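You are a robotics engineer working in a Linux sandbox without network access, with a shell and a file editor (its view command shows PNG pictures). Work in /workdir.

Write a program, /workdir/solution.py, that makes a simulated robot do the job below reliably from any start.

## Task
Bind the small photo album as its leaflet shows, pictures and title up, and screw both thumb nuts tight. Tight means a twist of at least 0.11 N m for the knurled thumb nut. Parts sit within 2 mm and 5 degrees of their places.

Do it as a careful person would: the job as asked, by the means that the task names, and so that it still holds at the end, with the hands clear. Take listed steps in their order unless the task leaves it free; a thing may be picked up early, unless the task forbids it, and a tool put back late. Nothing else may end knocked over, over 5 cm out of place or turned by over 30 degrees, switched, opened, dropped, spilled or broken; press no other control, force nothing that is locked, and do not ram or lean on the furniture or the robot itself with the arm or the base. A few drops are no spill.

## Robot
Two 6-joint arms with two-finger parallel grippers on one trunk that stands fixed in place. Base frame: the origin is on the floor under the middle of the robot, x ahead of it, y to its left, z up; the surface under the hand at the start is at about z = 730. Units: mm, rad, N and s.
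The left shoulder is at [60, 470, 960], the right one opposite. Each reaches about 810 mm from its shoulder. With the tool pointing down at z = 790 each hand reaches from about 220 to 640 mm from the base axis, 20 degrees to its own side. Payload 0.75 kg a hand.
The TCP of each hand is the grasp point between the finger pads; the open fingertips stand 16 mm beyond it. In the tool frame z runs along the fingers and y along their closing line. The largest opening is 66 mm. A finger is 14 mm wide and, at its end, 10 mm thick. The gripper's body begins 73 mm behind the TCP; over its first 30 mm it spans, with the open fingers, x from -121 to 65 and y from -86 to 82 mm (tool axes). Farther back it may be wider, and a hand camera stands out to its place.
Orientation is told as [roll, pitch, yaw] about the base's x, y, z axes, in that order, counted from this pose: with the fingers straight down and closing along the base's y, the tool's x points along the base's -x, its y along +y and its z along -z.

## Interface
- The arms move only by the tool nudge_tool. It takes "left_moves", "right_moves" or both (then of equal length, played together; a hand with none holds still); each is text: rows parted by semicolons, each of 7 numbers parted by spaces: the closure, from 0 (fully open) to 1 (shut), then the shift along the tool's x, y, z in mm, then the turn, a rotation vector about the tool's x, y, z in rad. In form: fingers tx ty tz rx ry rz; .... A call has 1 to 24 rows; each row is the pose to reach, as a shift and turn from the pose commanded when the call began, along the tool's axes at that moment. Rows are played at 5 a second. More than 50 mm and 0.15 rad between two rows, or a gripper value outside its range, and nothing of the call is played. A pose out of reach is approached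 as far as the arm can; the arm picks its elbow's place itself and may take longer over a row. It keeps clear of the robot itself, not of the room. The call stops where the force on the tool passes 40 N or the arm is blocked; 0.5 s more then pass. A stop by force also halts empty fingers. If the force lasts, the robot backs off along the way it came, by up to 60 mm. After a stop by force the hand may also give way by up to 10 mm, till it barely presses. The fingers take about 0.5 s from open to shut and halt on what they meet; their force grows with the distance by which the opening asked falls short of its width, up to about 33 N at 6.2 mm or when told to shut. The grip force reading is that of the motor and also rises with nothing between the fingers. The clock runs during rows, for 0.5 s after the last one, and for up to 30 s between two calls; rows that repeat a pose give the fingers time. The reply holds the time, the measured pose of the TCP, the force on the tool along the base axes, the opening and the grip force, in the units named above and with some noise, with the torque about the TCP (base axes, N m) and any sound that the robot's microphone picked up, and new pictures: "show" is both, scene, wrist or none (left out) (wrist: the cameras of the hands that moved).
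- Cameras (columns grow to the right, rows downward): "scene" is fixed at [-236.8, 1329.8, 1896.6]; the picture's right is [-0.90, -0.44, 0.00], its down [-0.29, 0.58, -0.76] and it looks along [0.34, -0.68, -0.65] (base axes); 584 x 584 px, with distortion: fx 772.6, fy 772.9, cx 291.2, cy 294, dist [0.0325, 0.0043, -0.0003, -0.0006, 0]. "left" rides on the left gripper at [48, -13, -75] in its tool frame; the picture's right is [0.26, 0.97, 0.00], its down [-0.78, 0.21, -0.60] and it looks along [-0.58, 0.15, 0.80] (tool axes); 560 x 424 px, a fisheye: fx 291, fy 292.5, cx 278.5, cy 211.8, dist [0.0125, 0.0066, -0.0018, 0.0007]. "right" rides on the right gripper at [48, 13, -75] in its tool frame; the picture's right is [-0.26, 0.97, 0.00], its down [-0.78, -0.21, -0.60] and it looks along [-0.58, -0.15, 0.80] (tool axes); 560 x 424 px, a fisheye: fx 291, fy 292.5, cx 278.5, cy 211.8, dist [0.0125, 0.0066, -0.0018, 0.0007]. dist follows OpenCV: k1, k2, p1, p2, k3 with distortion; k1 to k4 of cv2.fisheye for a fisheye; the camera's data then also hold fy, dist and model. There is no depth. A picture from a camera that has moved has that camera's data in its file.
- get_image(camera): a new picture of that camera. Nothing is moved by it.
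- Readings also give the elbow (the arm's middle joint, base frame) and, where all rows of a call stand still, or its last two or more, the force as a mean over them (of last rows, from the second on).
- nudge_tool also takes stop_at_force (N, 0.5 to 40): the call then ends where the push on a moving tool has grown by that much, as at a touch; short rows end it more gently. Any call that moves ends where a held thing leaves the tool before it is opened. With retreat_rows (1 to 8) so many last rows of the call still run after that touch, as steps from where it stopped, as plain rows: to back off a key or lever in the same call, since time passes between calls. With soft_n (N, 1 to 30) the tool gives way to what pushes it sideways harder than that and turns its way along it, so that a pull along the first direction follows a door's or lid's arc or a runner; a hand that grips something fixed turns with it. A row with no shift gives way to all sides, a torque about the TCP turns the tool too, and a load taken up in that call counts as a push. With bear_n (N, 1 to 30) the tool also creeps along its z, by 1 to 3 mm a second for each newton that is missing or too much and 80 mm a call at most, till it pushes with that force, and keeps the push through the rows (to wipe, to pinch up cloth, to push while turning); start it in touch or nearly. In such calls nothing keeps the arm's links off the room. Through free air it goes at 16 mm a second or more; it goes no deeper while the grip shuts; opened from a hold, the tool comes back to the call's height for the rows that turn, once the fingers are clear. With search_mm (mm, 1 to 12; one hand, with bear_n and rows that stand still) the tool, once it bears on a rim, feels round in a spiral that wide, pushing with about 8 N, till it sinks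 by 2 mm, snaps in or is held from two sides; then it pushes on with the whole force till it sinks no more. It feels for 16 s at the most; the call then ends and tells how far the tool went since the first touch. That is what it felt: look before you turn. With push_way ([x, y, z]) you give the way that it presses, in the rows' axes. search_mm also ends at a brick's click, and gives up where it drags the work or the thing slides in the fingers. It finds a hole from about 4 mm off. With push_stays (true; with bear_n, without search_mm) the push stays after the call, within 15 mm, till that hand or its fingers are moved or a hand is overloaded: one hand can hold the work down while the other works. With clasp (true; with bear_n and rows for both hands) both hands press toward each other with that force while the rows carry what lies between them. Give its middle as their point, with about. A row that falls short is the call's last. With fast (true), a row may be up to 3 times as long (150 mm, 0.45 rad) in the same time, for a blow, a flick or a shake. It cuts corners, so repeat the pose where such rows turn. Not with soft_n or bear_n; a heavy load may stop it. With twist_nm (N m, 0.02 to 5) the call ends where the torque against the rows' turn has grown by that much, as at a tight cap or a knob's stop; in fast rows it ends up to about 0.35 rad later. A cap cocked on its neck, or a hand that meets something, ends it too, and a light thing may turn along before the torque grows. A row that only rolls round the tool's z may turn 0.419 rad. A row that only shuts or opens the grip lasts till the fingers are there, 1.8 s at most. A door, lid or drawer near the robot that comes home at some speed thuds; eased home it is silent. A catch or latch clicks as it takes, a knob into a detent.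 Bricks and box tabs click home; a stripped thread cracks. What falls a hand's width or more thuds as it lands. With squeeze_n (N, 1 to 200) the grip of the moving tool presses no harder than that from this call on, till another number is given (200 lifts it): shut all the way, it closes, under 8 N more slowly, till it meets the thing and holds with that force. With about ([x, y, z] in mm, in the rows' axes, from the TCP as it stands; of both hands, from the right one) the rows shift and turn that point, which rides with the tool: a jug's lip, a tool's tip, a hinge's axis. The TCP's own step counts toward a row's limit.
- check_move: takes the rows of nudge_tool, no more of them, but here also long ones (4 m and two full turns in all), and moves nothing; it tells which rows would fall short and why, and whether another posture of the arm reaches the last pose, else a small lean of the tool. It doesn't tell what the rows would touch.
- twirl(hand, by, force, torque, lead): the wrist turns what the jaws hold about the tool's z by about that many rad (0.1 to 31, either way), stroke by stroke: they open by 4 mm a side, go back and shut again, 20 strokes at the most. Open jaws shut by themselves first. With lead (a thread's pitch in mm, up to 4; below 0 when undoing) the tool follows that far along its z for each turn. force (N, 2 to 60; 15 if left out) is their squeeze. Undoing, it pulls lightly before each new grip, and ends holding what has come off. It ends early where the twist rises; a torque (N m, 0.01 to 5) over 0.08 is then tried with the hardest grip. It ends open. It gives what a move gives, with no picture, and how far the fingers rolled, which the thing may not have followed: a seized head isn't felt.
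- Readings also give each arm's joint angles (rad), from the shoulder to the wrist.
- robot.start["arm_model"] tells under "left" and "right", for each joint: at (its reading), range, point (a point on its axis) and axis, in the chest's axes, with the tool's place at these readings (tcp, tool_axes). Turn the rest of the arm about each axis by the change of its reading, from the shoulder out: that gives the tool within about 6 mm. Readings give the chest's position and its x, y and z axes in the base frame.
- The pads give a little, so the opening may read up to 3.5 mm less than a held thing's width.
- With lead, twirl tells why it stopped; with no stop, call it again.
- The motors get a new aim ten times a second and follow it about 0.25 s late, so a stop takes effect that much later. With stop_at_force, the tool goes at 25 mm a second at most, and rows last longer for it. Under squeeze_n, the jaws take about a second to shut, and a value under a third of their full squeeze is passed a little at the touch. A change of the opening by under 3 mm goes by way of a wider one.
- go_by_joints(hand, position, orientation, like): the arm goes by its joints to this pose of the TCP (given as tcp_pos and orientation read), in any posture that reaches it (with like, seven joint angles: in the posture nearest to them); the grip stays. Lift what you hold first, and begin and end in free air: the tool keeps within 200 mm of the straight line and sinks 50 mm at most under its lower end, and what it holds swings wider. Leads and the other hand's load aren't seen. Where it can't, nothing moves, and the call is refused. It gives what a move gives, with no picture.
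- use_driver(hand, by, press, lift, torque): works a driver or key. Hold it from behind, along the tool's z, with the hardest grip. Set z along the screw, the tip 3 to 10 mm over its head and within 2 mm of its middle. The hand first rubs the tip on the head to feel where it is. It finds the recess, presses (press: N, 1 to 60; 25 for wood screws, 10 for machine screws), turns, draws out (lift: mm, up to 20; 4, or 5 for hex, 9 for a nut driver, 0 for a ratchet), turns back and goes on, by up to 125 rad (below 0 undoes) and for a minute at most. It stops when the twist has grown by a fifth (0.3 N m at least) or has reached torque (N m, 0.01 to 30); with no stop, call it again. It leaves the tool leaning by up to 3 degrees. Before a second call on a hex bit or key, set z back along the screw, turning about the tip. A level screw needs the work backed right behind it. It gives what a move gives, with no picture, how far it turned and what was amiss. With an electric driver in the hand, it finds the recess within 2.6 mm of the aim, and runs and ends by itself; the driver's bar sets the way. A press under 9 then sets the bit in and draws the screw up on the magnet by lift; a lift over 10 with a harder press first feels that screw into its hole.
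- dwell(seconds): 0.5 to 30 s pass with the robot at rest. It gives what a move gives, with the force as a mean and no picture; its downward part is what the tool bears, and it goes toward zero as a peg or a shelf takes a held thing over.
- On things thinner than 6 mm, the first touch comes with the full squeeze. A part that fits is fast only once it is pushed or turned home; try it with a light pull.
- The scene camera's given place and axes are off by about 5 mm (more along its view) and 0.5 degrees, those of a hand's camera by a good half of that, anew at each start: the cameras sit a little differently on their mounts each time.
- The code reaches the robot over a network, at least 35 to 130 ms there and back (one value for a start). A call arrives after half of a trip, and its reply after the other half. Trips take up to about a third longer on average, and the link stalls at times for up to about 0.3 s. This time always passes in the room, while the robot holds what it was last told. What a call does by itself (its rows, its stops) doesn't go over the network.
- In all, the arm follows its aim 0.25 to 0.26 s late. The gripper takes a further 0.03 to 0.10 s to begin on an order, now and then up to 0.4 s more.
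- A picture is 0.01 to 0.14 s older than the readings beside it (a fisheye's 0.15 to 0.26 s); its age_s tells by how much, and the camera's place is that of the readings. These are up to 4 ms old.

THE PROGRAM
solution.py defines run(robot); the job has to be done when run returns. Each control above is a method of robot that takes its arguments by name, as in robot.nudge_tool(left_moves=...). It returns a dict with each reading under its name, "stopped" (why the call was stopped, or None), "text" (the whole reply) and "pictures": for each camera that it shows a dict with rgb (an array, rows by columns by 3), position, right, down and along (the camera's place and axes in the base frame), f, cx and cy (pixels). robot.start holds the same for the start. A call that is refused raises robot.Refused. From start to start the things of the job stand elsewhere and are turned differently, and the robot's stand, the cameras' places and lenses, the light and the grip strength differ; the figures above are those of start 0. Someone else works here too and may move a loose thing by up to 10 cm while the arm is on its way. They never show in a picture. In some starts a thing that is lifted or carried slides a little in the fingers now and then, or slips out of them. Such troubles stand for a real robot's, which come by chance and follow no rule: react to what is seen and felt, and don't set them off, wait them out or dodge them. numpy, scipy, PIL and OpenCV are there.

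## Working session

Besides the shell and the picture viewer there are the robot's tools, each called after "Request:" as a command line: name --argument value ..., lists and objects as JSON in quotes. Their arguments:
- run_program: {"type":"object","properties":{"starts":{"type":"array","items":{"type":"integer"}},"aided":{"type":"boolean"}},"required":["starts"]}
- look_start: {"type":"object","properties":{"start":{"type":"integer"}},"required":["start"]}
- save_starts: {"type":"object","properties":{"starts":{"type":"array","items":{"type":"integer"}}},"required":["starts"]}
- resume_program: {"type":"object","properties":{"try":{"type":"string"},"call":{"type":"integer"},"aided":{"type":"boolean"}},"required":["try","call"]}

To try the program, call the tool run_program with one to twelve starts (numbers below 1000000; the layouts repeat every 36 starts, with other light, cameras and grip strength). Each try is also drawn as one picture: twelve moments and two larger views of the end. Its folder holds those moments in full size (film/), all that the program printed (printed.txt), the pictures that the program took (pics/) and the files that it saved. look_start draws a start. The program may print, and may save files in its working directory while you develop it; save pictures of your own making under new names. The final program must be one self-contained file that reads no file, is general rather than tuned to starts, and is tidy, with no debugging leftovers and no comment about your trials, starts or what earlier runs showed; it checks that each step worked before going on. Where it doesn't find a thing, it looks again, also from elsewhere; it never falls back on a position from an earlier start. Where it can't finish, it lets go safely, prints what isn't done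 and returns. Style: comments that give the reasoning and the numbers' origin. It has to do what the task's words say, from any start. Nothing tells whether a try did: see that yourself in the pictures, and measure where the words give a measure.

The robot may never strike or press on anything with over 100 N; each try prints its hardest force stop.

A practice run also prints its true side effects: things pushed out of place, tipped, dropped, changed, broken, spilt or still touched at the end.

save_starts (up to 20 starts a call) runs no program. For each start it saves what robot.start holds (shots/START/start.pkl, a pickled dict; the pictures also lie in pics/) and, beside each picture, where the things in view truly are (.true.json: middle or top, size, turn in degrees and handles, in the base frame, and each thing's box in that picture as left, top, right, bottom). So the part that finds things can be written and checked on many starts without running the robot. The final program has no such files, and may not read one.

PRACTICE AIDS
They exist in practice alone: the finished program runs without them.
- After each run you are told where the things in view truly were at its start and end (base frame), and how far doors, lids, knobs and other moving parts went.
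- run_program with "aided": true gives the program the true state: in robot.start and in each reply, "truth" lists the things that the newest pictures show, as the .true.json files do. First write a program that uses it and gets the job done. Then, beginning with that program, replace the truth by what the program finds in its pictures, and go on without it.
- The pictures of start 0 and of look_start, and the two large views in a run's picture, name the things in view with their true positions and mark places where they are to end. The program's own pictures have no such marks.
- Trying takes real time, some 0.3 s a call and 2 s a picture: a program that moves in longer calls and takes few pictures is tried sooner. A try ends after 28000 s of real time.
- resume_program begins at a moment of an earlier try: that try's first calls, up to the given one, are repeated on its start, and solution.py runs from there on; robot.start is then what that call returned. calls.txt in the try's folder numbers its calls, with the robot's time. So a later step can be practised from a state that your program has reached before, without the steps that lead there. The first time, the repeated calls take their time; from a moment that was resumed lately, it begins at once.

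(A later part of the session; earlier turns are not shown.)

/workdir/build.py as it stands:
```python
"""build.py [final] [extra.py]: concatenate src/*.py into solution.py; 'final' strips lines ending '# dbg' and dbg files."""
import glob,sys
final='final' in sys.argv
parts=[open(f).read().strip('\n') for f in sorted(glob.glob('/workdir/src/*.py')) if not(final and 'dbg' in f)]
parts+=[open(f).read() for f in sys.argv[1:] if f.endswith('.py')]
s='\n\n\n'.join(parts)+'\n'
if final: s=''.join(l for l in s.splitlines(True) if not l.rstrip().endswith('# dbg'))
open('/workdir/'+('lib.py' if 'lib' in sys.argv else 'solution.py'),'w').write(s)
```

```bash
cd /workdir && cat src/h_scene.py src/i_planning.py src/y_dbg.py
```

```text
# ----------------------------------------------------------------------------------- the scene

PARTS_LEVEL = 747.0     # most parts lie on a rest, with their upper side at about this height


def shown(view, colour, points):
    """How likely each point is to show a material, and whether the picture holds it at all."""
    pixels = view.pixels(points).reshape(1, -1, 2)
    return sample(view.colour(colour), pixels)[0], sample(view.clear, pixels)[0] > 0


def share_shown(views, colour, points):
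    likes, seen = np.hstack([shown(view, colour, points) for view in views])
    return (likes * seen).sum() / max(seen.sum(), len(points) / 5)


def plausible(fit):
    """Whether a part could rest there; the leaflet's drawings stand upright and higher."""
    return 715 < fit.pose[2, 3] < 800 and (fit.shape is NUT or lean_of(fit.pose) < 0.7)


def sightings_in(view, shapes):
    """What a picture shows of these kinds of parts. The finds stay with the picture."""
    unsought = [shape for shape in shapes if shape not in view.sightings]
    plan = Plan(view, PARTS_LEVEL) if unsought else None
    for shape in unsought:
        view.sightings[shape] = [Sighting(fit) for fit in find_in_view(shape, plan)
                                 if plausible(fit)]
    return [sighting for shape in shapes for sighting in view.sightings[shape]]


def jig_shown(view, place):
    """How clearly a picture shows pine around the back cover and posts on it, if it lies so."""
    rim = np.vstack([patch(190, 0, middle=(0, 42 * a)) for a in (-1, 1)])
    posts = [np.array([(x, HOLE_Y, z) for z in range(10, 33, 2)]) for x in (-HOLE_X, HOLE_X)]
    return (share_shown([view], "pine", carry(place, rim))
            * min(share_shown([view], "brass", carry(place, post)) for post in posts)) ** 2


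def landmarks(views):
    """Sightings of the covers and pages, for a calibration; as yet they may differ by 45 mm."""
    shapes, chosen = [BACK_COVER, FRONT_COVER, *PAGES], []
    finds = [(view, sighting) for view in views for sighting in sightings_in(view, shapes)]
    for shape in shapes:
        own = sorted(((view, s, s.place()) for view, s in finds if s.key is shape),
                     key=lambda find: find[1].support)
        votes = np.array([jig_shown(view, place) if shape is BACK_COVER else sighting.support
                          for view, sighting, place in own])
        if len(own) and votes.max() > 0.05:
            agree = np.array([[np.linalg.norm((a - b)[:2, 3]) < 45 and a[:3, 0] @ b[:3, 0] > 0.9
                               for *_, a in own] for *_, b in own])
            best = itertools.compress(own, agree[np.argmax(agree @ votes)])
            chosen += {view: sighting for view, sighting, _ in best}.values()
    return chosen


class Ground:
    """Where the pictures have shown free table and pine wood; newer pictures outweigh older."""

    CELL = 3.0
    SPOTS = grid(np.arange(100, 790, CELL), np.arange(-520, 680, CELL))

    def __init__(self):
        self.free, self.pine, self.table = np.zeros((3, *self.SPOTS.shape[:2]), np.float32)

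    def add(self, view):
        eye = view.pose[:3, 3] - (0, 0, TABLE)
        slant = np.linalg.norm(self.SPOTS[..., :2] - eye[:2], axis=2) / eye[2]
        trust = np.clip(1.4 - slant, 0, 0.7)        # none beyond 55 degrees off the plumb
        for height in (TABLE + 15, TABLE + 1):      # a rest's top and foot
            pixels = view.pixels(self.SPOTS + (0, 0, height))
            weight = trust * sample(view.clear, pixels)
            pine, bare = (sample(view.colour(name), pixels) for name in ("pine", "bare"))
            self.pine += weight * bare * (pine - 2 * (bare - pine) - self.pine) / 2
        self.free += weight * (sample(view.colour("table"), pixels) - self.free)
        # The table is what lies between the larger patches of its wood.
        wood = cv2.findNonZero(np.uint8(cv2.blur(self.free, (9, 9)) > 0.6))
        if wood is not None:
            cv2.fillConvexPoly(self.table, cv2.convexHull(wood), 1)

    def cells(self, points):
        """The indices of the cells that hold these points."""
        index = np.int32((points[..., :2] - self.SPOTS[0, 0, :2]) / self.CELL + 0.5)
        return tuple(np.clip(index[..., 1 - k], 0, self.free.shape[k] - 1) for k in (0, 1))

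    def rests(self, jig):
        """Pose and length of each rest: the rectangle that takes in most pine and least table."""
        pine, found = self.pine * self.table, []
        pine[self.cells(carry(jig, patch(260, 104, step=2)))] = -0.3
        for length in REST_LENGTHS:
            size = (round(length / self.CELL) | 1, round(REST_WIDTH / self.CELL) | 1)
            best, place = 0.1 * size[0] * size[1], None
            for turned, place_of in turned_maps(pine, pine > 0.3, self.SPOTS, (self.CELL,) * 2,
                                                (40, 16), 1.5):
                _, score, _, cell = cv2.minMaxLoc(box_sum(turned, size))
                if score > best:
                    best, place = score, raised(place_of(*cell), TABLE)
            if place is not None:
                found.append((place, length))
                pine[self.cells(carry(place, patch(length + 12, REST_WIDTH + 12, step=2)))] = -0.3
        return found


class Part:
    """A loose part as it was last seen."""

    def __init__(self, shape, place):
        self.shape, self.pose = shape, place
        self.covariance, self.support, self.views = spread(5, 5, 5, 0.1, 0.1, 0.1), 0, []

    def take_over(self, fit):
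        """Adopts a new fit, unless it is vaguer than the last one and agrees with it."""
        moved = np.linalg.norm(self.middle - carry(fit.pose, (0, 0, self.shape.height / 2))) > 5
        if moved or np.trace(fit.covariance[:3, :3]) < np.trace(self.covariance[:3, :3]) + 0.5:
            self.pose, self.covariance, self.support = fit.pose, fit.covariance, fit.support
            self.views = fit.views

    @property
    def middle(self):
        return carry(self.pose, (0, 0, self.shape.height / 2))

    def is_at(self, place):
        if self.shape is NUT:
            return np.linalg.norm((carry(place, (0, 0, NUT_HEIGHT / 2)) - self.middle)[:2]) < 14
        return overlap(place, self.pose, self.shape.width) > 0.45

    def gap_over(self, points):
        """How far the part's underside is above each point; NaN where it isn't above or below."""
        up = self.pose[2, :3]
        own = carry(inverse(self.pose), points)
        gaps = -own[:, 2] / up[2]
        inside = (abs(own + gaps[:, None] * up)[:, :2] < (LENGTH / 2, self.shape.width / 2)).all(1)
        return np.where(inside, gaps, np.nan)

    def lies_on(self, other):
        """Whether this part is in the way of lifting another."""
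        if other is self or other.shape is NUT and self.shape is NUT:
            return False
        if self.shape is NUT:
            return other.gap_over(self.middle[None])[0] < 0
        points = carry(other.pose, other.shape.top(3) * (1, 1, 0.5))
        gaps = self.gap_over(points) + self.shape.thickness / 2
        shared = np.isfinite(gaps)
        if shared.sum() < 3:
            return False
        evidence = np.clip(gaps[shared].mean() / 5, -1, 1)
        # Where a spacer meets a leaf, the colour tells better than the heights which is on top.
        for spacer, leaf, sign in ((self, other, 1), (other, self, -1)):
            if spacer.shape is SPACER_STRIP and leaf.shape not in (SPACER_STRIP, NUT):
                for view in spacer.views:
                    grey, seen = shown(view, "grey", points[shared])
                    evidence += sign * ((2 * grey - 1) * seen).sum() / (len(grey) + 40)
        return evidence > 0


class Scene:
    """The jig, the rests and the parts that are not yet on the posts."""

    def __init__(self, jig):
        self.jig = flat_pose(*jig[:2, 3], JIG_TOP, yaw_of(jig))
        self.ground, self.rests, self.parts = Ground(), [], []
        self.stacked, self.nutted = [], []      # the leaves on the posts; the posts with a nut

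    @property
    def stack_height(self):
        """The height at which the next leaf will rest; a spacer is as thick as the photos."""
        return COVER + sum(shape.thickness for shape in self.stacked)

    def seats(self, shape):
        """The poses in which a part of this kind is in its place, if its turn were now."""
        if shape is NUT:
            x = -HOLE_X if HOLE_X in self.nutted else HOLE_X
            return [self.post(x) @ flat_pose(0, 0, -NUT_SINKS, yaw)
                    for yaw in np.arange(12) * np.pi / 6]
        seat = self.jig @ pose((0, HOLE_Y - shape.hole_y, self.stack_height))
        return [seat, seat @ HALF_TURN] if shape is SPACER_STRIP else [seat]

    def post(self, x):
        """The pose of a post's tip."""
        return self.jig @ pose((x, HOLE_Y, POST_TOP))

    def surface(self, without):
        """Points, a millimetre apart, on the upper side of everything but one part."""
        fixtures = [(raised(self.jig, TABLE - JIG_TOP), JIG)]
        fixtures += [(place, rest_patches(length)) for place, length in self.rests]
        points = [carry(place, patch(length, width, height, 1, middle))
                  for place, patches in fixtures for length, width, height, middle in patches]
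        # Beside a spacer the photos of the page below stand as high as the spacer will.
        top = self.stacked[-1] if self.stacked else BACK_COVER
        top = PAGES[0] if top.is_page else BACK_COVER
        things = [(top, raised(self.jig, self.stack_height - top.thickness))]
        things += [(NUT, self.post(x)) for x in self.nutted]
        things += [(part.shape, part.pose) for part in self.parts if part is not without]
        return np.vstack(points + [carry(place, shape.top(1)) for shape, place in things])

    def of(self, shape):
        return [part for part in self.parts if part.shape is shape]

    def update(self, views):
        """Takes in new pictures, made with empty hands."""
        shapes, finds = dict.fromkeys(LEAVES[len(self.stacked):] + [NUT]), []
        for view in views:
            self.ground.add(view)
            finds += [(view, sighting) for sighting in sightings_in(view, shapes)]
        self.rests = self.ground.rests(self.jig)
        finds.sort(key=lambda find: -find[1].support)
        self.parts = [part for shape in shapes for part in self.revise(shape, finds, views)]
        self.parts = [part for part in self.parts if not self.is_mirage(part)]

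    def revise(self, shape, finds, views):
        """The parts of one kind: those that the pictures confirm or at least don't rule out."""
        known, found = self.of(shape), []
        guesses = [(s.place(), first_doubt(view, s.place())) for view, s in finds if s.key is shape]
        for guess, doubt in guesses + [(part.pose, spread(3, 3, 3, 0.06, 0.06, 0.04))
                                       for part in known]:
            on_table = self.ground.table[self.ground.cells(guess[:3, 3])]
            if not on_table or any(part.is_at(guess) for part in found):
                continue
            fit = confirmed(shape, views, guess, doubt)
            if fit and not any(part.is_at(fit.pose) for part in found):
                found.append(next((part for part in known
                                   if part.is_at(fit.pose) and part not in found),
                                  Part(shape, fit.pose)))
                found[-1].take_over(fit)
        unseen = [part for part in known if part not in found
                  and not any(other.is_at(part.pose) for other in found)
                  and share_shown(views, "bare", carry(part.pose, shape.core)) < 0.35]
        parts = sorted(found, key=lambda part: -part.support) + unseen
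        return parts if shape in (SPACER_STRIP, NUT) else parts[:1]

    def is_mirage(self, part):
        """Whether a find is a part that is in its place already, or a spot in a photo."""
        if part.shape is SPACER_STRIP and self.stacked:
            top = self.seats(SPACER_STRIP)[0]
            below = part.middle[2] < top[2, 3] - 1 or self.stacked[-1] is SPACER_STRIP
            return below and part.is_at(top) and np.linalg.norm(part.middle - top[:3, 3]) < 9
        if part.shape is NUT:
            on_post = any(part.is_at(self.post(x)) for x in self.nutted)
            around = part.middle + ring(6) * 6
            return on_post or any((leaf.gap_over(around) > -PAGE_PHOTOS).all()
                                  for leaf in self.parts if leaf.shape.is_page)
        return False


def confirmed(shape, views, guess, doubt):
    """A fit to the four pictures that show a spot best, if two of them bear it out."""
    def worth(view):
        seen = shown(view, "bare", carry(guess, shape.top(10)))[1].mean()
        return seen / np.linalg.norm(view.pose[:3, 3] - guess[:3, 3]) ** 2 if seen > 0.25 else 0

    views = sorted(filter(worth, views), key=worth)[-4:]
    if len(views) < 2:
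        return None
    fit = Fit(shape, views, guess, doubt)
    if shape is NUT and believable(fit):
        fit = fit_nut(views, fit.pose)
    least = (8, 0.5) if shape is NUT else (12, 0.25)
    agreeing = sum(w.sum() > least[0] and w.mean() > least[1] for w in fit.weights if len(w))
    solid = share_shown(views, "bare", carry(fit.pose, shape.core)) < 0.2
    return fit if believable(fit) and plausible(fit) and agreeing >= 2 and solid else None
# ------------------------------------------------------------------------------------ planning
# A hold is a part's pose in the tool's axes. Choices are weighed by costs without a unit.

GRIP_DEPTH = 3.0            # how far the fingertips reach below a leaf where there is room
NUT_DEPTH = 5.5             # and beyond the middle of a nut's head
TILTS = np.radians(np.arange(-30, 51, 5))       # beyond these the gripper's body meets the table
REGRASP_COST = 4.0          # of laying a part down somewhere better and taking it again
STAND_FRONT, STAND_TOP = 178.0, 780.0           # the robot's own stand


def opening_for(shape):
    """Five millimetres to spare on each side, as far as the gripper opens."""
    return min(FULL_OPENING, shape.width + 10)


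def backed(tool, distance):
    """The tool drawn back upward, but in the plane between its fingers if it leans sideways."""
    return pose(unit((0, 0, 1) - tool[2, 1] * tool[:3, 1]) * distance) @ tool


def spots_of(places, points):
    """The same points carried by each of several poses."""
    return np.asarray(points, float) @ places[:, :3, :3].swapaxes(1, 2) + places[:, None, :3, 3]


def tilt_of(tools):
    return np.arctan2(-tools[..., 2, 0], -tools[..., 2, 2])


class Relief:
    """The heights of all that the hand must keep clear of, with 2 mm to spare all round."""

    CELL = 1.5
    CORNER, SIZE = np.array([0.0, -600.0]), np.array([600, 900])
    BODY = patch(180, 164, -73, 26, middle=(-28, 0))        # the gripper's, from its description

    def __init__(self, scene, without):
        points = scene.surface(without)
        points = points[np.argsort(points[:, 2])]
        heights = np.full(self.SIZE, TABLE, np.float32)
        heights[:int(STAND_FRONT / self.CELL)] = STAND_TOP
        heights[self.cells(points)] = points[:, 2]
        self.heights = cv2.dilate(heights, np.ones((3, 3)))
        self.broad = cv2.dilate(heights, np.ones((17, 17)))

    def cells(self, points):
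        index = np.clip(np.int32((points[..., :2] - self.CORNER) / self.CELL), 0, self.SIZE - 1)
        return index[..., 0], index[..., 1]

    def lift(self, tools, shape):
        """How far the tool must rise from each pose for its fingers to open and shut there."""
        inner = opening_for(shape) / 2
        finger = [(x, y, FINGERTIP) for x in (-7, 0, 7)
                  for y in (shape.width / 2, inner, inner + 5, inner + 9.5)]
        finger += [(x, inner + y, FINGERTIP - rise) for rise in (12, 40)
                   for x in (-7 - 0.35 * rise, 0, 8 + 0.2 * rise) for y in (0, 9.5 + 0.5 * rise)]
        fingers = spots_of(tools, np.vstack([finger, np.multiply(finger, (1, -1, 1))]))
        body = spots_of(tools, self.BODY)
        return np.maximum(0, np.maximum((self.heights[self.cells(fingers)] - fingers[..., 2]).max(1),
                                        (self.broad[self.cells(body)] - body[..., 2]).max(1) + 3))


# Across a leaf, with the camera toward either end, at any offset from the middle and any tilt.
LEAF_GRASPS = np.array([flip @ tool_pose(offset, 0, 0, 0, tilt) @ pose((0, 0, -FINGERTIP))
                        for flip in (np.eye(4), HALF_TURN) for offset in range(-75, 76, 10)
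                        for tilt in TILTS])


def unrolled(place, share=1.0, height=0.0):
    """A leaf's pose, turned about a line along it toward where its short edges are level."""
    roll = np.arctan2(place[2, 1], place[2, 2])
    return place @ pose((0, 0, height), (-share * roll, 0, 0)) @ pose((0, 0, -height))


def leaf_grasps(part, relief):
    """Poses of the tool at a leaf or spacer, and what each costs for its want of bite."""
    shape = part.shape
    # A spacer is too narrow to tell its roll; the jaws right it. At a leaf that leans sideways
    # the hand may lean less than the leaf does, or its lower finger would ride over the edge.
    place = unrolled(part.pose, 1.0, SPACER / 2) if shape is SPACER_STRIP else part.pose
    shares = (0, 1 / 3, 2 / 3, 1) if abs(place[2, 1]) > 0.06 else (0,)
    frames = np.repeat([unrolled(place, share) for share in shares], len(LEAF_GRASPS), axis=0)
    tools = frames @ np.tile(LEAF_GRASPS, (len(shares), 1, 1))
    corners = [(x, side * shape.width / 2, FINGERTIP) for side in (-1, 1) for x in (-7, 7)]
    higher_tip = spots_of(inverse(place) @ tools, corners)[..., 2].reshape(-1, 2, 2).min(2).max(1)
    tools[:, :3, 3] -= frames[:, :3, 2] * (higher_tip + GRIP_DEPTH)[:, None]
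    lift = relief.lift(tools, shape)
    tools[:, :3, 3] += frames[:, :3, 2] * lift[:, None]
    # Under 1.5 mm of bite a grasp grows doubtful; on a page the photos' edge may still catch.
    lacking = np.maximum(0, lift - GRIP_DEPTH - (shape.thickness - 1.5))
    return tools, 0.15 * lift + (0.8 if shape.is_page else 2.0) * lacking ** 1.5


def nut_grasps(part, relief):
    """Poses of the tool at a nut's head. The jaws close across the axis of one that leans."""
    axis = part.pose[:3, 2]
    yaws = np.arange(12) * np.pi / 6
    if lean_of(part.pose) > 0.3:
        yaws = np.arctan2(axis[1], axis[0]) + np.array([0, np.pi])
    tools = np.array([tool_pose(*carry(part.pose, (0, 0, NUT_HEAD)), yaw, tilt)
                      @ pose((0, 0, NUT_DEPTH - FINGERTIP)) for yaw in yaws for tilt in TILTS])
    lift = relief.lift(tools, NUT)
    tools[:, 2, 3] += lift
    # Laid down at the utmost tilt, the nut should stand nearly upright.
    tilts = tilt_of(inverse(part.pose) @ tools)
    return tools, (lift / 2.5) ** 2 + abs(tilts - np.clip(tilts, TILTS[0], TILTS[-1])) / 0.05


def seating_costs(arm, shape, grasps, seats, relief):
    """What it costs to bring a part to each seat (rows) with each grasp (in the part's axes).

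    Also returns how far above its seat it must be let go, which is little for a leaf: one that
    falls down the posts tends to wedge. A spacer is let go over the photos beside it.
    """
    tools = (np.array(seats)[:, None] @ grasps).reshape(-1, 4, 4)
    lift = relief.lift(tools, shape)
    tilt = tilt_of(tools)
    limit = {SPACER_STRIP: 8.0, NUT: 0.5}.get(shape, 4.5)
    possible = (lift < limit) & (abs(tools[:, 2, 1]) < 0.09) & (-0.45 < tilt) & (tilt < 0.65)
    costs = np.where(possible, arm.kinematics.stretch(tools) + (tilt / 0.38) ** 2, np.inf)
    return costs.reshape(len(seats), -1), lift.reshape(len(seats), -1)


def offset_costs(shape, grasps):
    """Best is 20 mm toward the camera's end: then the camera sees both holes of a held leaf."""
    offsets = spots_of(grasps, [(0, 0, FINGERTIP)])[:, 0, 0] * -np.sign(grasps[:, 1, 1])
    return ((offsets - 20) / (30 if shape is SPACER_STRIP else 45)) ** 2 * (shape is not NUT)


def reaches_from_above(arm, tool):
    return arm.reaches(tool, backed(tool, 100))


class Grasp:
    """The cheapest way to take a part: straight to its seat or, failing that, to lay it down.

    Places where a grasp has failed are shunned, and a hand that is `poised` over the part
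    stays there unless another grasp is clearly better.
    """

    def __init__(self, scene, arms, part, seats, failures, poised=None):
        self.part, self.cost = part, np.inf
        shape, relief = part.shape, Relief(scene, part)
        tools, costs = (nut_grasps if shape is NUT else leaf_grasps)(part, relief)
        for failure in failures:
            apart = np.linalg.norm((tools - failure)[:, :3, 1:] * (60, 20, 1), axis=(1, 2))
            costs = costs + 3 * np.exp(-(apart / 20) ** 2)
        grasps = inverse(unrolled(part.pose) if shape is SPACER_STRIP else part.pose) @ tools
        awkward = offset_costs(shape, grasps) + (tilt_of(tools) / 0.9) ** 2
        options = []
        for arm in arms:
            taking = costs + arm.kinematics.stretch(tools)
            if poised:
                apart = np.linalg.norm((tools - poised.tool)[:, :3] * (40, 40, 40, 1), axis=(1, 2))
                taking += np.where(arm is poised.arm, np.minimum(apart / 40, 0.8), 0.8)
            ways = [(None, REGRASP_COST * bool(seats) + awkward / 2)]
            if seats:
                ways += zip(seats, seating_costs(arm, shape, grasps, seats, relief)[0] + awkward)
            options += [(total, arm, tool, seat, grasp) for seat, cost in ways
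                        for total, tool, grasp in zip(taking + cost, tools, grasps) if total < 60]
        for total, arm, tool, seat, grasp in sorted(options, key=lambda option: option[0])[:300]:
            if reaches_from_above(arm, tool) and (seat is None
                                                  or reaches_from_above(arm, seat @ grasp)):
                self.cost, self.arm, self.tool, self.direct = total, arm, tool, seat is not None
                break


def plan_seating(scene, arm, part, hold):
    """The seat for a held part and the height over it at which to let go; None if none suits."""
    seats, grasp = scene.seats(part.shape), inverse(hold)
    costs, lifts = seating_costs(arm, part.shape, grasp[None], seats, Relief(scene, part))
    return next(((seats[i], lifts[i, 0]) for i in np.argsort(costs[:, 0])
                 if costs[i, 0] < np.inf and reaches_from_above(arm, seats[i] @ grasp)), None)


def plan_parking(scene, arms, arm, part, grasp):
    """Where to lay a held part down: on free table, and where it can be taken to its seat from.

    `grasp` is the tool's pose in the part's axes. Returns the part's pose as it is let go.
    """
    shape, ground, relief = part.shape, scene.ground, Relief(scene, part)
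    free = (ground.free > 0.5) & (relief.heights[relief.cells(ground.SPOTS)] == TABLE)
    room = cv2.distanceTransform(np.uint8(cv2.medianBlur(np.uint8(free), 3)), cv2.DIST_L2, 3)
    spots = ground.SPOTS[::4, ::4][room[::4, ::4] * ground.CELL > shape.width / 2 + 16] + (0, 0, TABLE)
    places = np.tile([flat_pose(0, 0, 0, yaw) for yaw in np.arange(24) * np.pi / 12],
                     (len(spots), 1, 1))
    places[:, :3, 3] = np.repeat(spots, 24, axis=0)
    places = places[arm.kinematics.stretch(places @ grasp) < np.inf]
    outline = patch(shape.length, shape.width, step=12)
    spare = room[ground.cells(spots_of(places, outline))].min(1, initial=99) * ground.CELL
    places, spare = places[spare > 6], spare[spare > 6]
    costs = (np.linalg.norm(places[:, :2, 3] - scene.jig[:2, 3], axis=1) / 300
             + 10 / np.minimum(spare, 25))
    order = np.argsort(costs)[:4000]
    places, costs = places[order], costs[order]
    # The next grasps that would do, reckoned with the fingertips on the table.
    nexts = np.array([flip @ tool_pose(offset * (shape is not NUT), 0, 7 * abs(np.sin(tilt)), 0, tilt)
                      @ pose((0, 0, -FINGERTIP)) for flip in (np.eye(4), HALF_TURN)
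                      for offset in (20, 40) for tilt in TILTS[2:-2:2]])
    onward = np.full(len(places), 2 * REGRASP_COST)
    for other in arms:
        seating = seating_costs(other, shape, nexts, scene.seats(shape), relief)[0].min(0)
        onward = np.minimum(onward, (other.kinematics.stretch(places[:, None] @ nexts) + seating
                                     + offset_costs(shape, nexts)).min(1, initial=np.inf))
    lifts = relief.lift(places @ grasp, shape)
    for i in np.argsort(costs + onward + lifts / 8)[:100]:
        place = raised(places[i], lifts[i])
        if reaches_from_above(arm, place @ grasp):
            return place
    return None
import pickle, time, sys, os, types, io
LOG = []
LIVE = [None]


def say(*a):
    if LIVE[0] is None or LIVE[0].__dict__.get('offline'):
        print(*a)
    else:
        with open('say.txt', 'a') as f:
            print('[%d %.0fs]' % (LIVE[0].n, time.process_time()), *a, file=f)


def record(arm, what, data):
    if what == 'look':
        data.number = LIVE[0].n
    elif what == 'follow':
        LOG.append(dict(n=LIVE[0].n, h=arm.side, aim=arm.aim, q=arm.joints, **data))


class Tap:
    """Logs the replies (without pictures' pixels) so that a try can be replayed offline."""
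    def __init__(self, robot, n=0):
        self.robot, self.n, self.start, self.Refused = robot, n, robot.start, robot.Refused
        LIVE[0] = self
        np.set_printoptions(precision=2, suppress=True, linewidth=200)
        self.keep('start', {}, robot.start)

    def keep(self, name, args, reply):
        slim = dict(reply, pictures={k: {a: b for a, b in p.items() if a != 'rgb'} for k, p in (reply.get('pictures') or {}).items()})
        with open('calls.pkl', 'ab') as f:
            pickle.dump((self.n, name, args, slim), f)

    def __getattr__(self, name):
        def call(**args):
            reply = getattr(self.robot, name)(**args)
            self.n += 1
            self.keep(name, args, reply)
            if reply.get('stopped') or name != 'nudge_tool':
                say(name, reply['text'].split('\n')[0][:400], reply.get('stopped'))
            return reply
        return call


def named():
    return {k: v for k, v in [(s.name, s) for s in globals().values() if isinstance(s, Shape)] + [(s.name, s) for s in PAGES]
            + [(k, v) for k, v in globals().items() if isinstance(v, type) and v.__module__ == Shape.__module__]}


def freeze(obj, path):
    names = {id(v): k for k, v in named().items()}

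    class P(pickle.Pickler):
        def persistent_id(self, o):
            if o is LIVE[0]:
                return 'robot'
            if isinstance(o, np.ndarray) and o.shape[:2] == (424, 560):
                return 'picture'
            return names.get(id(o))
    with open(path, 'wb') as f:
        P(f).dump(obj)


def thaw(path):
    names = dict(named(), robot=LIVE[0], picture=None)

    class U(pickle.Unpickler):
        def persistent_load(self, k):
            return names[k]
    with open(path, 'rb') as f:
        return U(f).load()
```

```bash
cd /workdir/exp && cat x1.py x2.py x4.py p1.py lay.py
```

```text
def name2shape(n):
    for sh in PAGES:
        if n.startswith(sh.colour): return sh
    return {'album front cover':FRONT_COVER,'album back cover':BACK_COVER,'album spacer':SPACER_STRIP,'knurled thumb nut':NUT}.get(n)
def run(robot):
    robot=Tap(robot);T=[t for t in robot.start['truth'] if name2shape(t['name'])]
    TT={name2shape(t['name']):t for t in T};jx,jy=TT[BACK_COVER]['centre'][:2]
    A={h:Arm(robot,h) for h in('left','right')};S=[];P={}
    A['right'].park()
    for h,a in A.items():
        sg=1 if h=='left' else -1
        L=[(jx,jy+200,930,np.pi,0),(jx+120,jy+150,930,np.pi,0),(jx+150,jy+80,930,np.pi/2,.2),(jx+90,jy+200,920,0.5,0),(jx,jy+20,880,np.pi/2,0),(jx,jy+40,860,np.pi/2,.3),(jx+30,jy+10,880,-np.pi/2,-.2),(jx+50,jy,900,np.pi,0)] if sg>0 else \
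          [(jx+100,jy-200,930,np.pi,0),(jx+150,jy-200,930,-np.pi/2,0),(jx+150,jy-120,930,-np.pi/2,.3),(jx+60,jy-130,920,-0.5,0),(jx,jy-40,880,-np.pi/2,.2),(jx,jy-30,860,-np.pi/2,.4),(jx,jy-30,880,np.pi/2,-.3),(jx+50,jy-120,900,np.pi,0)]
        V=[]
        for l in L:
            if a.reaches(tool_pose(*l)): a.travel(tool_pose(*l));V.append(a.look())
            else: say('no reach',l)
        a.park();k=a.kinematics
        k.errors[10:],MI=calibrate_mount(V)
        I=np.diag(ERROR_SIGMA**-2.);I[10:,10:]=np.linalg.inv(np.linalg.inv(MI)+spread(.3,.3,.3,.001,.001,.001));P[k]=(k.errors.copy(),I)
        for v in V: v.refresh()
        a.cast=colour_cast(V)
        for v in V:
            v.balance(a.cast);Pl=Plan(v,747)
            for sh in PAGES+[FRONT_COVER,BACK_COVER]:
                for f in find_in_view(sh,Pl):
                    if np.linalg.norm(f.pose[:2,3]-TT[sh]['centre'][:2])<45:
                        if sh is BACK_COVER and f.pose[1,0]>0: f=Fit(sh,[v],f.pose@HALF_TURN,first_doubt(v,f.pose@HALF_TURN))
                        if np.cos(yaw_of(f.pose)-np.radians(TT[sh]['yaw']))>.9: S.append(Sighting(sh,f));break
    pl=calibrate(P,S)
    say(len(S),'misfit',np.percentile([x.misfit for x in S],[50,80,95]),[(sh.name,p[:3,3]) for sh,p in pl.items()])
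    freeze((A,pl,T,P,S),'state.pkl');pickle.dump(LOG,open('moves.pkl','wb'))
    print(robot.n)
def grasp_pose(flip,offset,tilt,depth):
    return tool_pose(flip*offset,0,-depth+7*abs(np.sin(tilt)),0 if flip>0 else np.pi,tilt)@pose((0,0,-16))
def show(p): return np.r_[p[:3,3],np.degrees(turn_of(p[:3,:3]@turn((0,0,-yaw_of(p))))[:2]),np.degrees(yaw_of(p))]
def sb(a,b):
    s=step_between(a,b);return np.r_[s[:3],np.degrees(s[3:])]
def refit(sh,views,p,cov=spread(3,3,3,.05,.05,.04)):
    f=Fit(sh,views,p,cov);say('  fit',sh.name,show(f.pose),'n%d %.2f'%(f.support,f.share),'sd',np.sqrt(np.diag(f.covariance))*[1,1,1,57,57,57]);return f.pose
def pick(a,sh,p,G,cov=spread(3,3,3,.05,.05,.04)):
    a.grip(min(66,sh.width+16))
    a.travel(raised(p@G,90));v0=a.look();p=refit(sh,[v0],p,cov)
    a.glide(raised(p@G,35));v=a.look();p=refit(sh,[v0,v],p)
    for h in(14,0):
        a.glide(raised(p@G,h),8,learn=h>0);say('  at',h,sb(raised(p@G,h),a.tool))
    a.grip(0);say('  closed',a.opening,sb(p@G,a.tool));v=a.look();p=refit(sh,[v],p);say('  in hand',sb(inverse(G),inverse(a.tool)@p))
    H=inverse(a.tool)@p
    a.glide(raised(a.tool,40),8);v=a.look();p=refit(sh,[v],a.tool@H);say('  lifted, slid',sb(H,inverse(a.tool)@p),a.opening)
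    return inverse(a.tool)@p
def put(a,sh,H,jig,z):
    seat=jig@pose((0,HOLE_Y-sh.hole_y,0));seat=flat_pose(*seat[:2,3],JIG_TOP,yaw_of(seat))
    if sh is SPACER_STRIP and a.flip: seat=seat@HALF_TURN
    at=lambda h:raised(seat,h)@inverse(H)
    a.travel(at(POST_TOP+40));v=a.look();p=refit(sh,[v],a.tool@H);say('  carried, slid',sb(H,inverse(a.tool)@p),a.opening);H=inverse(a.tool)@p
    for h in(24,12,3):
        a.glide(at(POST_TOP+h),5);say('  over',h,sb(raised(seat,POST_TOP+h),a.tool@H))
    a.look()
    a.glide(at(POST_TOP-8),3,learn=False);say('  in',sb(raised(seat,POST_TOP-8),a.tool@H));v=a.look();p=refit(sh,[v],a.tool@H);say('  slid',sb(H,inverse(a.tool)@p),a.opening)
    a.glide(at(z+(7 if sh is SPACER_STRIP else 1)),4,learn=False);say('  down',sb(raised(seat,z),a.tool@H));v=a.look();p=refit(sh,[v],a.tool@H);say('  slid',sb(H,inverse(a.tool)@p),a.opening)
    a.grip(min(66,sh.width+9));a.look();a.glide(raised(a.tool,45),8);a.grip(66);v=a.look();p=refit(sh,[v],raised(seat,z));say('  PLACED',sb(raised(seat,z),p))
def run(robot):
    robot=Tap(robot,38);A,pl,T,P,S=thaw('/workdir/runs/009_start0/state.pkl');a=A['left'];jig=pl[BACK_COVER]
    off=np.array([-4,4,0])
    def tp(x,y):
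        t=min((t for t in T if 'spacer' in t['name']),key=lambda t:np.hypot(t['centre'][0]-x,t['centre'][1]-y));return flat_pose(*(t['centre']+off-(0,0,1.5)),np.radians(t['yaw']))
    big=spread(5,5,4,.05,.05,.04)
    try:
        put(a,PAGES[0],pick(a,PAGES[0],pl[PAGES[0]],grasp_pose(1,20,0,3)),jig,4)
        a.flip=False
        put(a,SPACER_STRIP,pick(a,SPACER_STRIP,tp(386,404),grasp_pose(-1,20,0,3),big),jig,6)
        put(a,PAGES[2],pick(a,PAGES[2],pl[PAGES[2]],grasp_pose(1,15,0.3,3)),jig,9)
        put(a,SPACER_STRIP,pick(a,SPACER_STRIP,tp(382,458),grasp_pose(1,25,0,3),big),jig,11)
        put(a,FRONT_COVER,pick(a,FRONT_COVER,pl[FRONT_COVER],grasp_pose(-1,15,0.1,3)),jig,14)
    except Setback as e: say('SETBACK',e)
    freeze((A,pl,T,P,S),'state.pkl');pickle.dump(LOG,open('moves.pkl','wb'))
    print(robot.n)
def grasp_pose(flip,offset,tilt,depth):
    return tool_pose(flip*offset,0,-depth+7*abs(np.sin(tilt)),0 if flip>0 else np.pi,tilt)@pose((0,0,-16))
def show(p): return np.r_[p[:3,3],np.degrees(turn_of(p[:3,:3]@turn((0,0,-yaw_of(p))))[:2]),np.degrees(yaw_of(p))]
def sb(a,b):
    s=step_between(a,b);return np.r_[s[:3],np.degrees(s[3:])]
def refit(sh,views,p,cov=spread(3,3,3,.05,.05,.04)):
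    f=Fit(sh,views,p,cov);say('  fit',sh.name,show(f.pose),'n%d %.2f'%(f.support,f.share),'sd',np.sqrt(np.diag(f.covariance))*[1,1,1,57,57,57]);return f.pose
def pick(a,sh,p,G,cov=spread(3,3,3,.05,.05,.04)):
    a.grip(min(66,sh.width+16))
    a.travel(raised(p@G,90));v0=a.look();p=refit(sh,[v0],p,cov)
    a.glide(raised(p@G,35));v=a.look();p=refit(sh,[v0,v],p)
    for h in(14,0):
        a.glide(raised(p@G,h),8,learn=h>0);say('  at',h,sb(raised(p@G,h),a.tool))
    a.grip(0);say('  closed',a.opening,sb(p@G,a.tool));v=a.look();p=refit(sh,[v],p);say('  in hand',sb(inverse(G),inverse(a.tool)@p))
    H=inverse(a.tool)@p
    a.glide(raised(a.tool,40),8);v=a.look();p=refit(sh,[v],a.tool@H);say('  lifted, slid',sb(H,inverse(a.tool)@p),a.opening)
    return inverse(a.tool)@p
def put(a,sh,H,jig,z):
    seat=jig@pose((0,HOLE_Y-sh.hole_y,0));seat=flat_pose(*seat[:2,3],JIG_TOP,yaw_of(seat))
    if sh is SPACER_STRIP and a.flip: seat=seat@HALF_TURN
    at=lambda h:raised(seat,h)@inverse(H)
    a.travel(at(POST_TOP+40));v=a.look();p=refit(sh,[v],a.tool@H);say('  carried, slid',sb(H,inverse(a.tool)@p),a.opening);H=inverse(a.tool)@p
    for h in(24,12,3):
        a.glide(at(POST_TOP+h),5);say('  over',h,sb(raised(seat,POST_TOP+h),a.tool@H))
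    a.look()
    a.glide(at(POST_TOP-8),3,learn=False);say('  in',sb(raised(seat,POST_TOP-8),a.tool@H));v=a.look();p=refit(sh,[v],a.tool@H);say('  slid',sb(H,inverse(a.tool)@p),a.opening)
    a.glide(at(z+(7 if sh is SPACER_STRIP else 1)),4,learn=False);say('  down',sb(raised(seat,z),a.tool@H));v=a.look();p=refit(sh,[v],a.tool@H);say('  slid',sb(H,inverse(a.tool)@p),a.opening)
    a.grip(min(66,sh.width+9));a.look();a.glide(raised(a.tool,45),8);a.grip(66);v=a.look();p=refit(sh,[v],raised(seat,z));say('  PLACED',sb(raised(seat,z),p))

def run(robot):
    robot=Tap(robot,38);A,pl,T,P,S=thaw('/workdir/runs/009_start0/state.pkl');a=A['left'];jig=pl[BACK_COVER];jig=flat_pose(*jig[:2,3],JIG_TOP,yaw_of(jig))
    a.rise();a.take_aim();a.leads=LEADS.copy()
    try:
        p=flat_pose(352,34,730,0);G=tool_pose(0,0,3+16,np.pi);a.grip(32)
        a.travel(raised(p@G,90));v0=a.look();p=refit(NUT,[v0],p,spread(4,4,.5,.001,.001,.001))
        a.glide(raised(p@G,35));v=a.look();p=refit(NUT,[v0,v],p,spread(2,2,2,.001,.001,.001))
        for h in(14,7,0):
            a.glide(raised(p@G,h),8,learn=h>0);say('  at',h,sb(raised(p@G,h),a.tool))
        a.trim(p@G,[(0,0,10)],.5);a.look();a.grip(0);say('  closed',a.opening,sb(p@G,a.tool));v=a.look();p=refit(NUT,[v],p,spread(2,2,1,.001,.001,.001));H=inverse(a.tool)@p;say('  in hand',H[:3,3])
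        a.glide(raised(a.tool,40),8);v=a.look();p=refit(NUT,[v],a.tool@H,spread(2,2,1,.001,.001,.001));say('  lifted',(inverse(a.tool)@p)[:3,3],a.opening)
        post=flat_pose(*carry(jig,(-60,21.5,36)),-np.pi/2);at=lambda h:raised(post,h)@inverse(H)
        a.travel(at(50));a.look()
        for h in(24,12,3):
            a.glide(at(h),5);say('  over',h,sb(raised(post,h),a.tool@H))
        a.trim(at(3),[H[:3,3]],.5);a.look();top=a.tool
        def tr(tag):
            r=robot.nudge_tool(left_moves='%f 0 0 0 0 0 0;%f 0 0 0 0 0 0'%(a.closure,a.closure),show='wrist');a.read(r)
            say(tag,sb(post,a.tool@H),'lead',(a.aim-a.joints)*1e3,'M',r['left_ft_torque'],a.opening,[(t['name'][-5:],t['centre'],t['yaw'],t['tilt']) for t in r['truth'] if ('nut' in t['name'] and t['centre'][2]>750) or 'back c' in t['name']])
        for h in(-2,-5,-7):
            a.glide(raised(top,h-3),2,learn=False);say('  in',h,sb(post,a.tool@H),(a.aim-a.joints)*1e3)
        tr('set');a.aim0=a.aim.copy()
        a.relax();tr('neutral');a.grip(28);tr('open')
        def roll(to,pace=.3,**k):
            n=int(abs(to-a.aim[5])/pace)+1
            return a.play([np.r_[a.aim[:5],x] for x in np.linspace(a.aim[5],to,n+1)[1:]],**k)
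        a.glide(raised(a.tool,25));roll(2.85);tr('above');yaw=yaw_of(a.tool)
        c=lambda h:tool_pose(*post[:2,3],post[2,3]-5+3+16+h,yaw)
        for h in(14,7,0): a.glide(c(h),4);say('  centre',sb(c(h),a.tool))
        a.trim(c(0),[(0,0,10)],.4);a.relax()
        for i in range(7):
            a.grip(0,squeeze_n=15);a.grip(0);tr('shut')
            if i<2: 
                q=a.joints.copy();a.glide(raised(a.tool,-4),2,learn=False)
            for x in(1,-1,-2.9):
                r=roll(x);say('   ',x,sb(post,a.tool@H)[:3],'lead',(a.aim-a.joints)*1e3,r['left_ft_torque'],r['left_wrist_force'])
            tr('turned')
            if i<2:a.relax()
            a.grip(28);tr('open');roll(2.9)
    except Setback as e: say('SETBACK',e)
    pickle.dump(LOG,open('moves.pkl','wb'))
    print(robot.n)
"""planner dry run on the true layouts (parts' poses from centre/yaw; tilt direction guessed from foot/top)"""
from t6 import *
from lay import truth
class FA:
    def __init__(s,st,h): s.kinematics=Kinematics(st,h);s.side=h
    reaches=Arm.reaches
def scene(k):
    T=truth(k);j=[t for t in T if 'back c' in t['name']][0];sc=Scene(flat_pose(*j['centre'],np.radians(j['yaw'])));jx,jy=j['centre'][:2]
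    sc.rests=[(flat_pose(*t['centre'][:2],730,np.radians(t['yaw'])),t['size'][0]) for t in T if 'rest' in t['name']]
    P=sc.ground.SPOTS;sc.ground.free[:]=(P[...,0]>jx-105)&(P[...,0]<jx+340)&(P[...,1]>jy-255)&(P[...,1]<jy+380)
    todo=[]
    for t in T:
        sh=name2shape(t['name'])
        if sh and sh is not BACK_COVER: todo.append((t['centre'][2]-(20 if sh is SPACER_STRIP else 0),sh,t))
    for _,sh,t in sorted(todo,key=lambda a:a[0]):
        rl=Relief(sc,None);tl=np.radians(min(t['tilt'],180-t['tilt']));best=None
        for az in np.radians(np.arange(0,360,5)):
            p=flat_pose(*t['centre'],np.radians(t['yaw']))@pose(rotation=tl*np.array([np.cos(az),np.sin(az),0]))@pose((0,0,-sh.height/2))
            u=carry(p,patch(sh.length,sh.width,0,5));e=abs(u[:,2].min()-t['foot_top_z'][0])+np.maximum(0,rl.heights[rl.cells(u)]-u[:,2]).mean()*3
            if best is None or e<best[0]: best=(e,p)
        sc.parts.append(Part(sh,best[1]))
    sc.ground.free[sc.ground.cells(sc.surface(None))]=0
    return sc
def dry(k):
    st=pickle.load(open(f'/workdir/shots/{k}/start.pkl','rb'));A=[FA(st,h) for h in('left','right')];sc=scene(k);out=[]
    for sh in LEAVES+[NUT,NUT]:
        if not sc.of(sh): out.append('-');sc.stacked+=[sh]*(sh is not NUT);continue
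        for n in range(6):
            G=[(Grasp(sc,A,p,sc.seats(sh),[]),[q for q in sc.parts if q.lies_on(p)]) for p in sc.of(sh)]
            g,b=min(G,key=lambda x:x[0].cost+6*len(x[1]))
            if b: g=Grasp(sc,A,b[0],[],[])
            if g.cost==np.inf: out.append(sh.name[:2]+'!NOGRASP');break
            p=g.part;gr=inverse(unrolled(p.pose) if p.shape is SPACER_STRIP else p.pose)@g.tool
            tag='%s%s%.0f/%d'%(p.shape.name[:2],g.arm.side[0].upper(),g.cost,np.degrees(tilt_of(gr)).round())
            if g.direct: out.append(tag);break
            if p.shape is NUT: gr=tool_pose(0,0,NUT_HEAD,0,np.clip(tilt_of(gr),TILTS[0],TILTS[-1]))@pose((0,0,NUT_DEPTH-FINGERTIP))
            pl=plan_parking(sc,A,g.arm,p,gr)
            if pl is None: out.append('(%s NOPARK)'%tag);break
            out.append('(%s%s^%d)'%('B:' if b else '',tag,pl[2,3]-730));p.pose=flat_pose(*pl[:2,3],730,yaw_of(pl))
        sc.parts.remove(g.part)
        if sh is NUT: sc.nutted.append(HOLE_X)
        else: sc.stacked.append(sh)
    print(k,' '.join(out),flush=True)
if __name__=='__main__':
    for k in range(int(sys.argv[1]),int(sys.argv[2])): dry(k)
import json,numpy as np,cv2,sys,glob
sys.path.insert(0,'/workdir/tools');from m import mont
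def truth(k):
    T=[]
    for f in sorted(glob.glob(f'/workdir/shots/{k}/pics/000_*.true.json'))[::-1]:
        d=json.load(open(f));d=d if isinstance(d,list) else d['things']
        for t in d:
            if 'size' in t and not any(t['name']==u['name'] and t['centre']==u['centre'] for u in T): T.append(t)
    return T
COL={'blue':(255,120,40),'orange':(0,140,255),'yellow':(0,230,230),'green':(0,190,0),'front':(40,40,170),'back':(90,90,200),'album spacer':(50,50,50),'nut':(200,0,200),'rest':(170,210,230)}
def draw(T,title='',S=.5):
    I=np.full((int(560*S),int(900*S),3),245,np.uint8);f=lambda p:np.int32(np.c_[(600-p[:,1])*S,(720-p[:,0])*S]*8)
    for s in(470,-470): cv2.circle(I,tuple(f(np.array([[60,s]]))[0].tolist()),int(588*S*8),(200,200,200),1,cv2.LINE_AA,3)
    for t in sorted(T,key=lambda t:t['centre'][2]-(100 if 'rest' in t['name'] or 'back' in t['name'] else 0)):
        c=[v for k,v in COL.items() if k in t['name']]
        if not c: continue
        a=np.radians(t['yaw']);R=np.array([[np.cos(a),-np.sin(a)],[np.sin(a),np.cos(a)]]);w,h=t['size'][:2]
        P=lambda q:f(np.array(q,float)@R.T+t['centre'][:2])
        q=P([(-w/2,-h/2),(w/2,-h/2),(w/2,h/2),(-w/2,h/2)]);cv2.fillConvexPoly(I,q,c[0],cv2.LINE_AA,3);cv2.polylines(I,[q],True,(255,255,255),1,cv2.LINE_AA,3)
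        if h==58:
            for p in P([(-60,21),(60,21)]): cv2.circle(I,tuple(p.tolist()),14,(0,0,0),-1,cv2.LINE_AA,3)
        if t['tilt']>8: cv2.putText(I,str(t['tilt']),tuple((P([(0,0)])[0]//8).tolist()),0,.4,(0,0,255),1)
    cv2.putText(I,title,(3,16),0,.6,(0,0,0),2);return I
if __name__=='__main__':
    for n,r in(('a',range(20)),('b',range(20,36))): mont([draw(truth(k),str(k)) for k in r],4,f'/workdir/view/{n}.png')
```

View /workdir/start0/pics/000_scene.png

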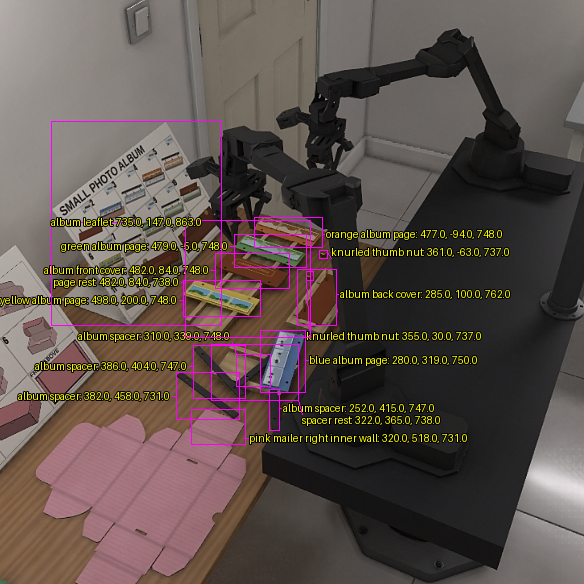

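```bash
cd /workdir/exp && python ../build.py lib && NB=1 OMP_NUM_THREADS=1 python lay.py && (NB=1 OMP_NUM_THREADS=1 timeout 500 python p1.py 0 18 > /tmp/p1a.txt 2>&1 & NB=1 OMP_NUM_THREADS=1 timeout 500 python p1.py 18 36 > /tmp/p1b.txt 2>&1; wait); cat /tmp/p1a.txt /tmp/p1b.txt
```

```text
0 blL0/0 spL0/0 (orR4/5 NOPARK) spL0/0 yeL0/0 spL0/-10 grL1/10 spL1/0 frL0/5 thL0/0 thL1/10
1 (blL4/5 NOPARK) spL0/5 (orR4/0 NOPARK) spL0/5 yeL0/5 spL3/0 grR0/5 spL4/35 frR2/25 thR0/0 thR0/5
2 blL0/5 spL0/10 (orR4/15^28) orR1/5 spL0/10 yeL0/0 spL0/0 (B:thR1/27^0) grR0/0 spL0/0 frR1/10 thR0/0 thL0/0
3 blL0/5 spL0/0 orR1/10 spL0/0 yeL0/0 spL0/0 grR1/0 spL1/0 frL2/15 thL1/10 thR2/25
4 blL0/5 spL0/0 orR0/0 spL1/0 yeL0/0 spL0/0 grR0/0 spL1/-5 frL2/15 thR0/0 thR1/10
5 blL1/0 spL0/0 orR0/5 spL0/0 yeL0/-5 spL0/0 grL1/10 spL1/0 frL0/5 thL0/0 thL0/5
6 blL1/-5 spL0/0 orR0/-5 spL0/0 yeL0/0 spL0/0 grR1/0 spL0/0 frL3/25 thR0/0 thL0/0
7 blL0/0 spL0/5 (orR4/10 NOPARK) spL1/0 yeL0/0 spL0/0 grL0/5 sp!NOGRASP frL1/5 thL0/0 thL1/15
8 blL0/0 spL0/0 orR0/0 spL0/0 yeL0/0 spL0/0 grR0/0 sp!NOGRASP frL1/10 thR0/0 thR0/-5
9 blL0/0 spL1/0 orR0/0 spL1/0 yeL0/0 spL0/0 grL0/0 spL1/15 frL1/10 thR0/0 thL0/0
10 blL4/0 spL0/0 (B:spL0/10^3) orL0/0 spL0/0 yeL0/0 spL0/0 grR1/0 spL0/0 frL0/0 thR0/0 thR1/-10
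11 blL0/0 spL0/0 orR0/5 spL0/0 yeL0/0 spL0/0 grL2/-25 spL1/0 frL0/0 thL0/0 thL3/30
12 blL0/0 spL0/5 orR0/5 spL0/5 yeL0/5 spL0/5 (grR4/30 NOPARK) spL1/5 frL3/25 thR0/0 thR1/20
13 blL0/5 spL0/5 orR0/0 spL0/5 yeL0/5 spL0/5 grR0/5 spL1/5 (frL4/15^3) frR1/5 thR0/0 thR0/-5
14 blL0/5 spL0/0 (orR4/20^3) orR1/10 spL0/0 yeL0/-5 spL0/0 (grR4/40^3) grR1/10 spL1/0 frL2/20 thR0/-5 thR3/30
15 blL0/0 spL0/0 (orR4/20^3) orR1/5 spL0/0 yeL0/0 spL0/0 (grR4/35^3) grR1/5 spL1/0 frL1/15 thR0/-5 thL0/0
16 blL0/5 spL0/0 (orR4/-15 NOPARK) spL2/10 yeL0/5 spL0/0 grL3/25 spL0/0 frL1/10 thL0/5 thL1/15
17 blL0/0 spL0/10 (B:thR0/5^0) orR0/5 (B:yeL0/15^3) spL0/0 yeL0/0 spL0/-5 grL0/5 spL0/0 frL0/0 thL0/0 thL0/5
18 blL0/5 spL0/0 orR0/0 spL1/-5 yeL0/-5 spL0/0 grR1/5 spL0/0 frL2/15 thR0/0 thL13/35
19 blL0/5 spL0/10 orR2/0 spL0/5 yeL2/5 spL1/5 grR0/0 spL0/5 frR2/-25 thR0/0 thR0/-5
20 blL0/5 spL0/5 orR0/-5 spL0/5 yeL0/5 spL0/5 (grR4/30 NOPARK) spL1/5 frL4/30 thR0/0 thR1/20
21 blL0/-5 spL0/0 orL4/30 spL0/0 yeL0/5 spL0/5 grL0/5 spL1/15 frL0/0 thL0/0 thL1/10
22 blL0/5 spL0/5 orR0/0 spL0/5 yeL1/5 spL1/5 grR0/-5 spL1/5 frR1/10 thR0/0 thR1/-20
23 blL1/15 spL2/20 (B:thR0/6^0) orR0/0 spL2/25 yeL1/10 spL2/25 gr!NOGRASP sp!NOGRASP frR2/10 thR0/0 thR0/5
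24 (B:spL0/10^2) blL2/5 spL0/0 orR1/10 spL0/0 yeL0/0 spL0/0 grL1/20 spL0/0 frL0/5 thR3/30 (thR20/-77^0) thL0/0
25 blL0/0 spL0/0 (B:thR0/-18^0) orR0/0 spL0/5 yeL0/0 spL57/0 grL2/20 sp!NOGRASP frL0/5 thR0/0 thL0/0
26 blL0/0 spL0/0 (orR4/-5 NOPARK) spL0/0 yeL0/0 spL0/0 grL1/20 spL1/0 frL0/5 thL0/0 thL1/20
27 (B:spL1/-20^3) blL0/5 spL0/5 orR0/0 spL0/5 yeL0/5 spL1/10 grR0/5 spL1/5 frL3/25 thR0/0 (thR7/57^0) thR0/5
28 blL0/0 spL0/0 (orR4/10^3) orR1/5 spL0/0 yeL1/5 spL0/0 grL1/15 spL0/0 frL0/5 thL0/0 thL0/0
29 blL1/10 spL0/5 orR0/0 spL1/5 yeL0/5 spL0/5 grR0/5 spL1/5 (frR4/35^3) frR0/0 thR0/0 thR0/5
30 blL1/-10 spL0/5 orR0/0 spL1/5 yeL1/5 spL0/5 grR0/5 spL1/5 frR1/15 thR0/5 thR0/-10
31 blL1/5 spL0/0 orR1/5 spL0/0 yeL0/0 spL0/0 grL0/5 spL2/20 frL0/0 thR0/5 thR3/30
32 blL1/5 spL1/10 orR1/-10 spL1/15 yeL1/5 spL1/10 (grR4/40^3) grR0/0 spL1/10 frL2/15 thR0/0 thR0/10
33 blL0/5 spL0/0 orR0/0 spL1/0 yeL0/0 spL0/0 (grR4/25^3) grR0/0 spL1/0 frL2/20 thR0/0 thR1/10
34 blL0/0 spL0/0 orR1/5 spL0/0 yeL0/0 spL0/5 (grR5/40 NOPARK) spL1/0 frL1/15 thR0/5 thL1/20
35 blR1/15 spR1/0 orR0/0 spR2/25 (yeL5/0 NOPARK) spR0/5 grR0/0 spL2/25 (frL5/45^0) (frL5/40^0) (frL5/40^0) (frL5/40^0) (frL5/40^0) (frL5/40^0) thR0/0 thR0/0
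```

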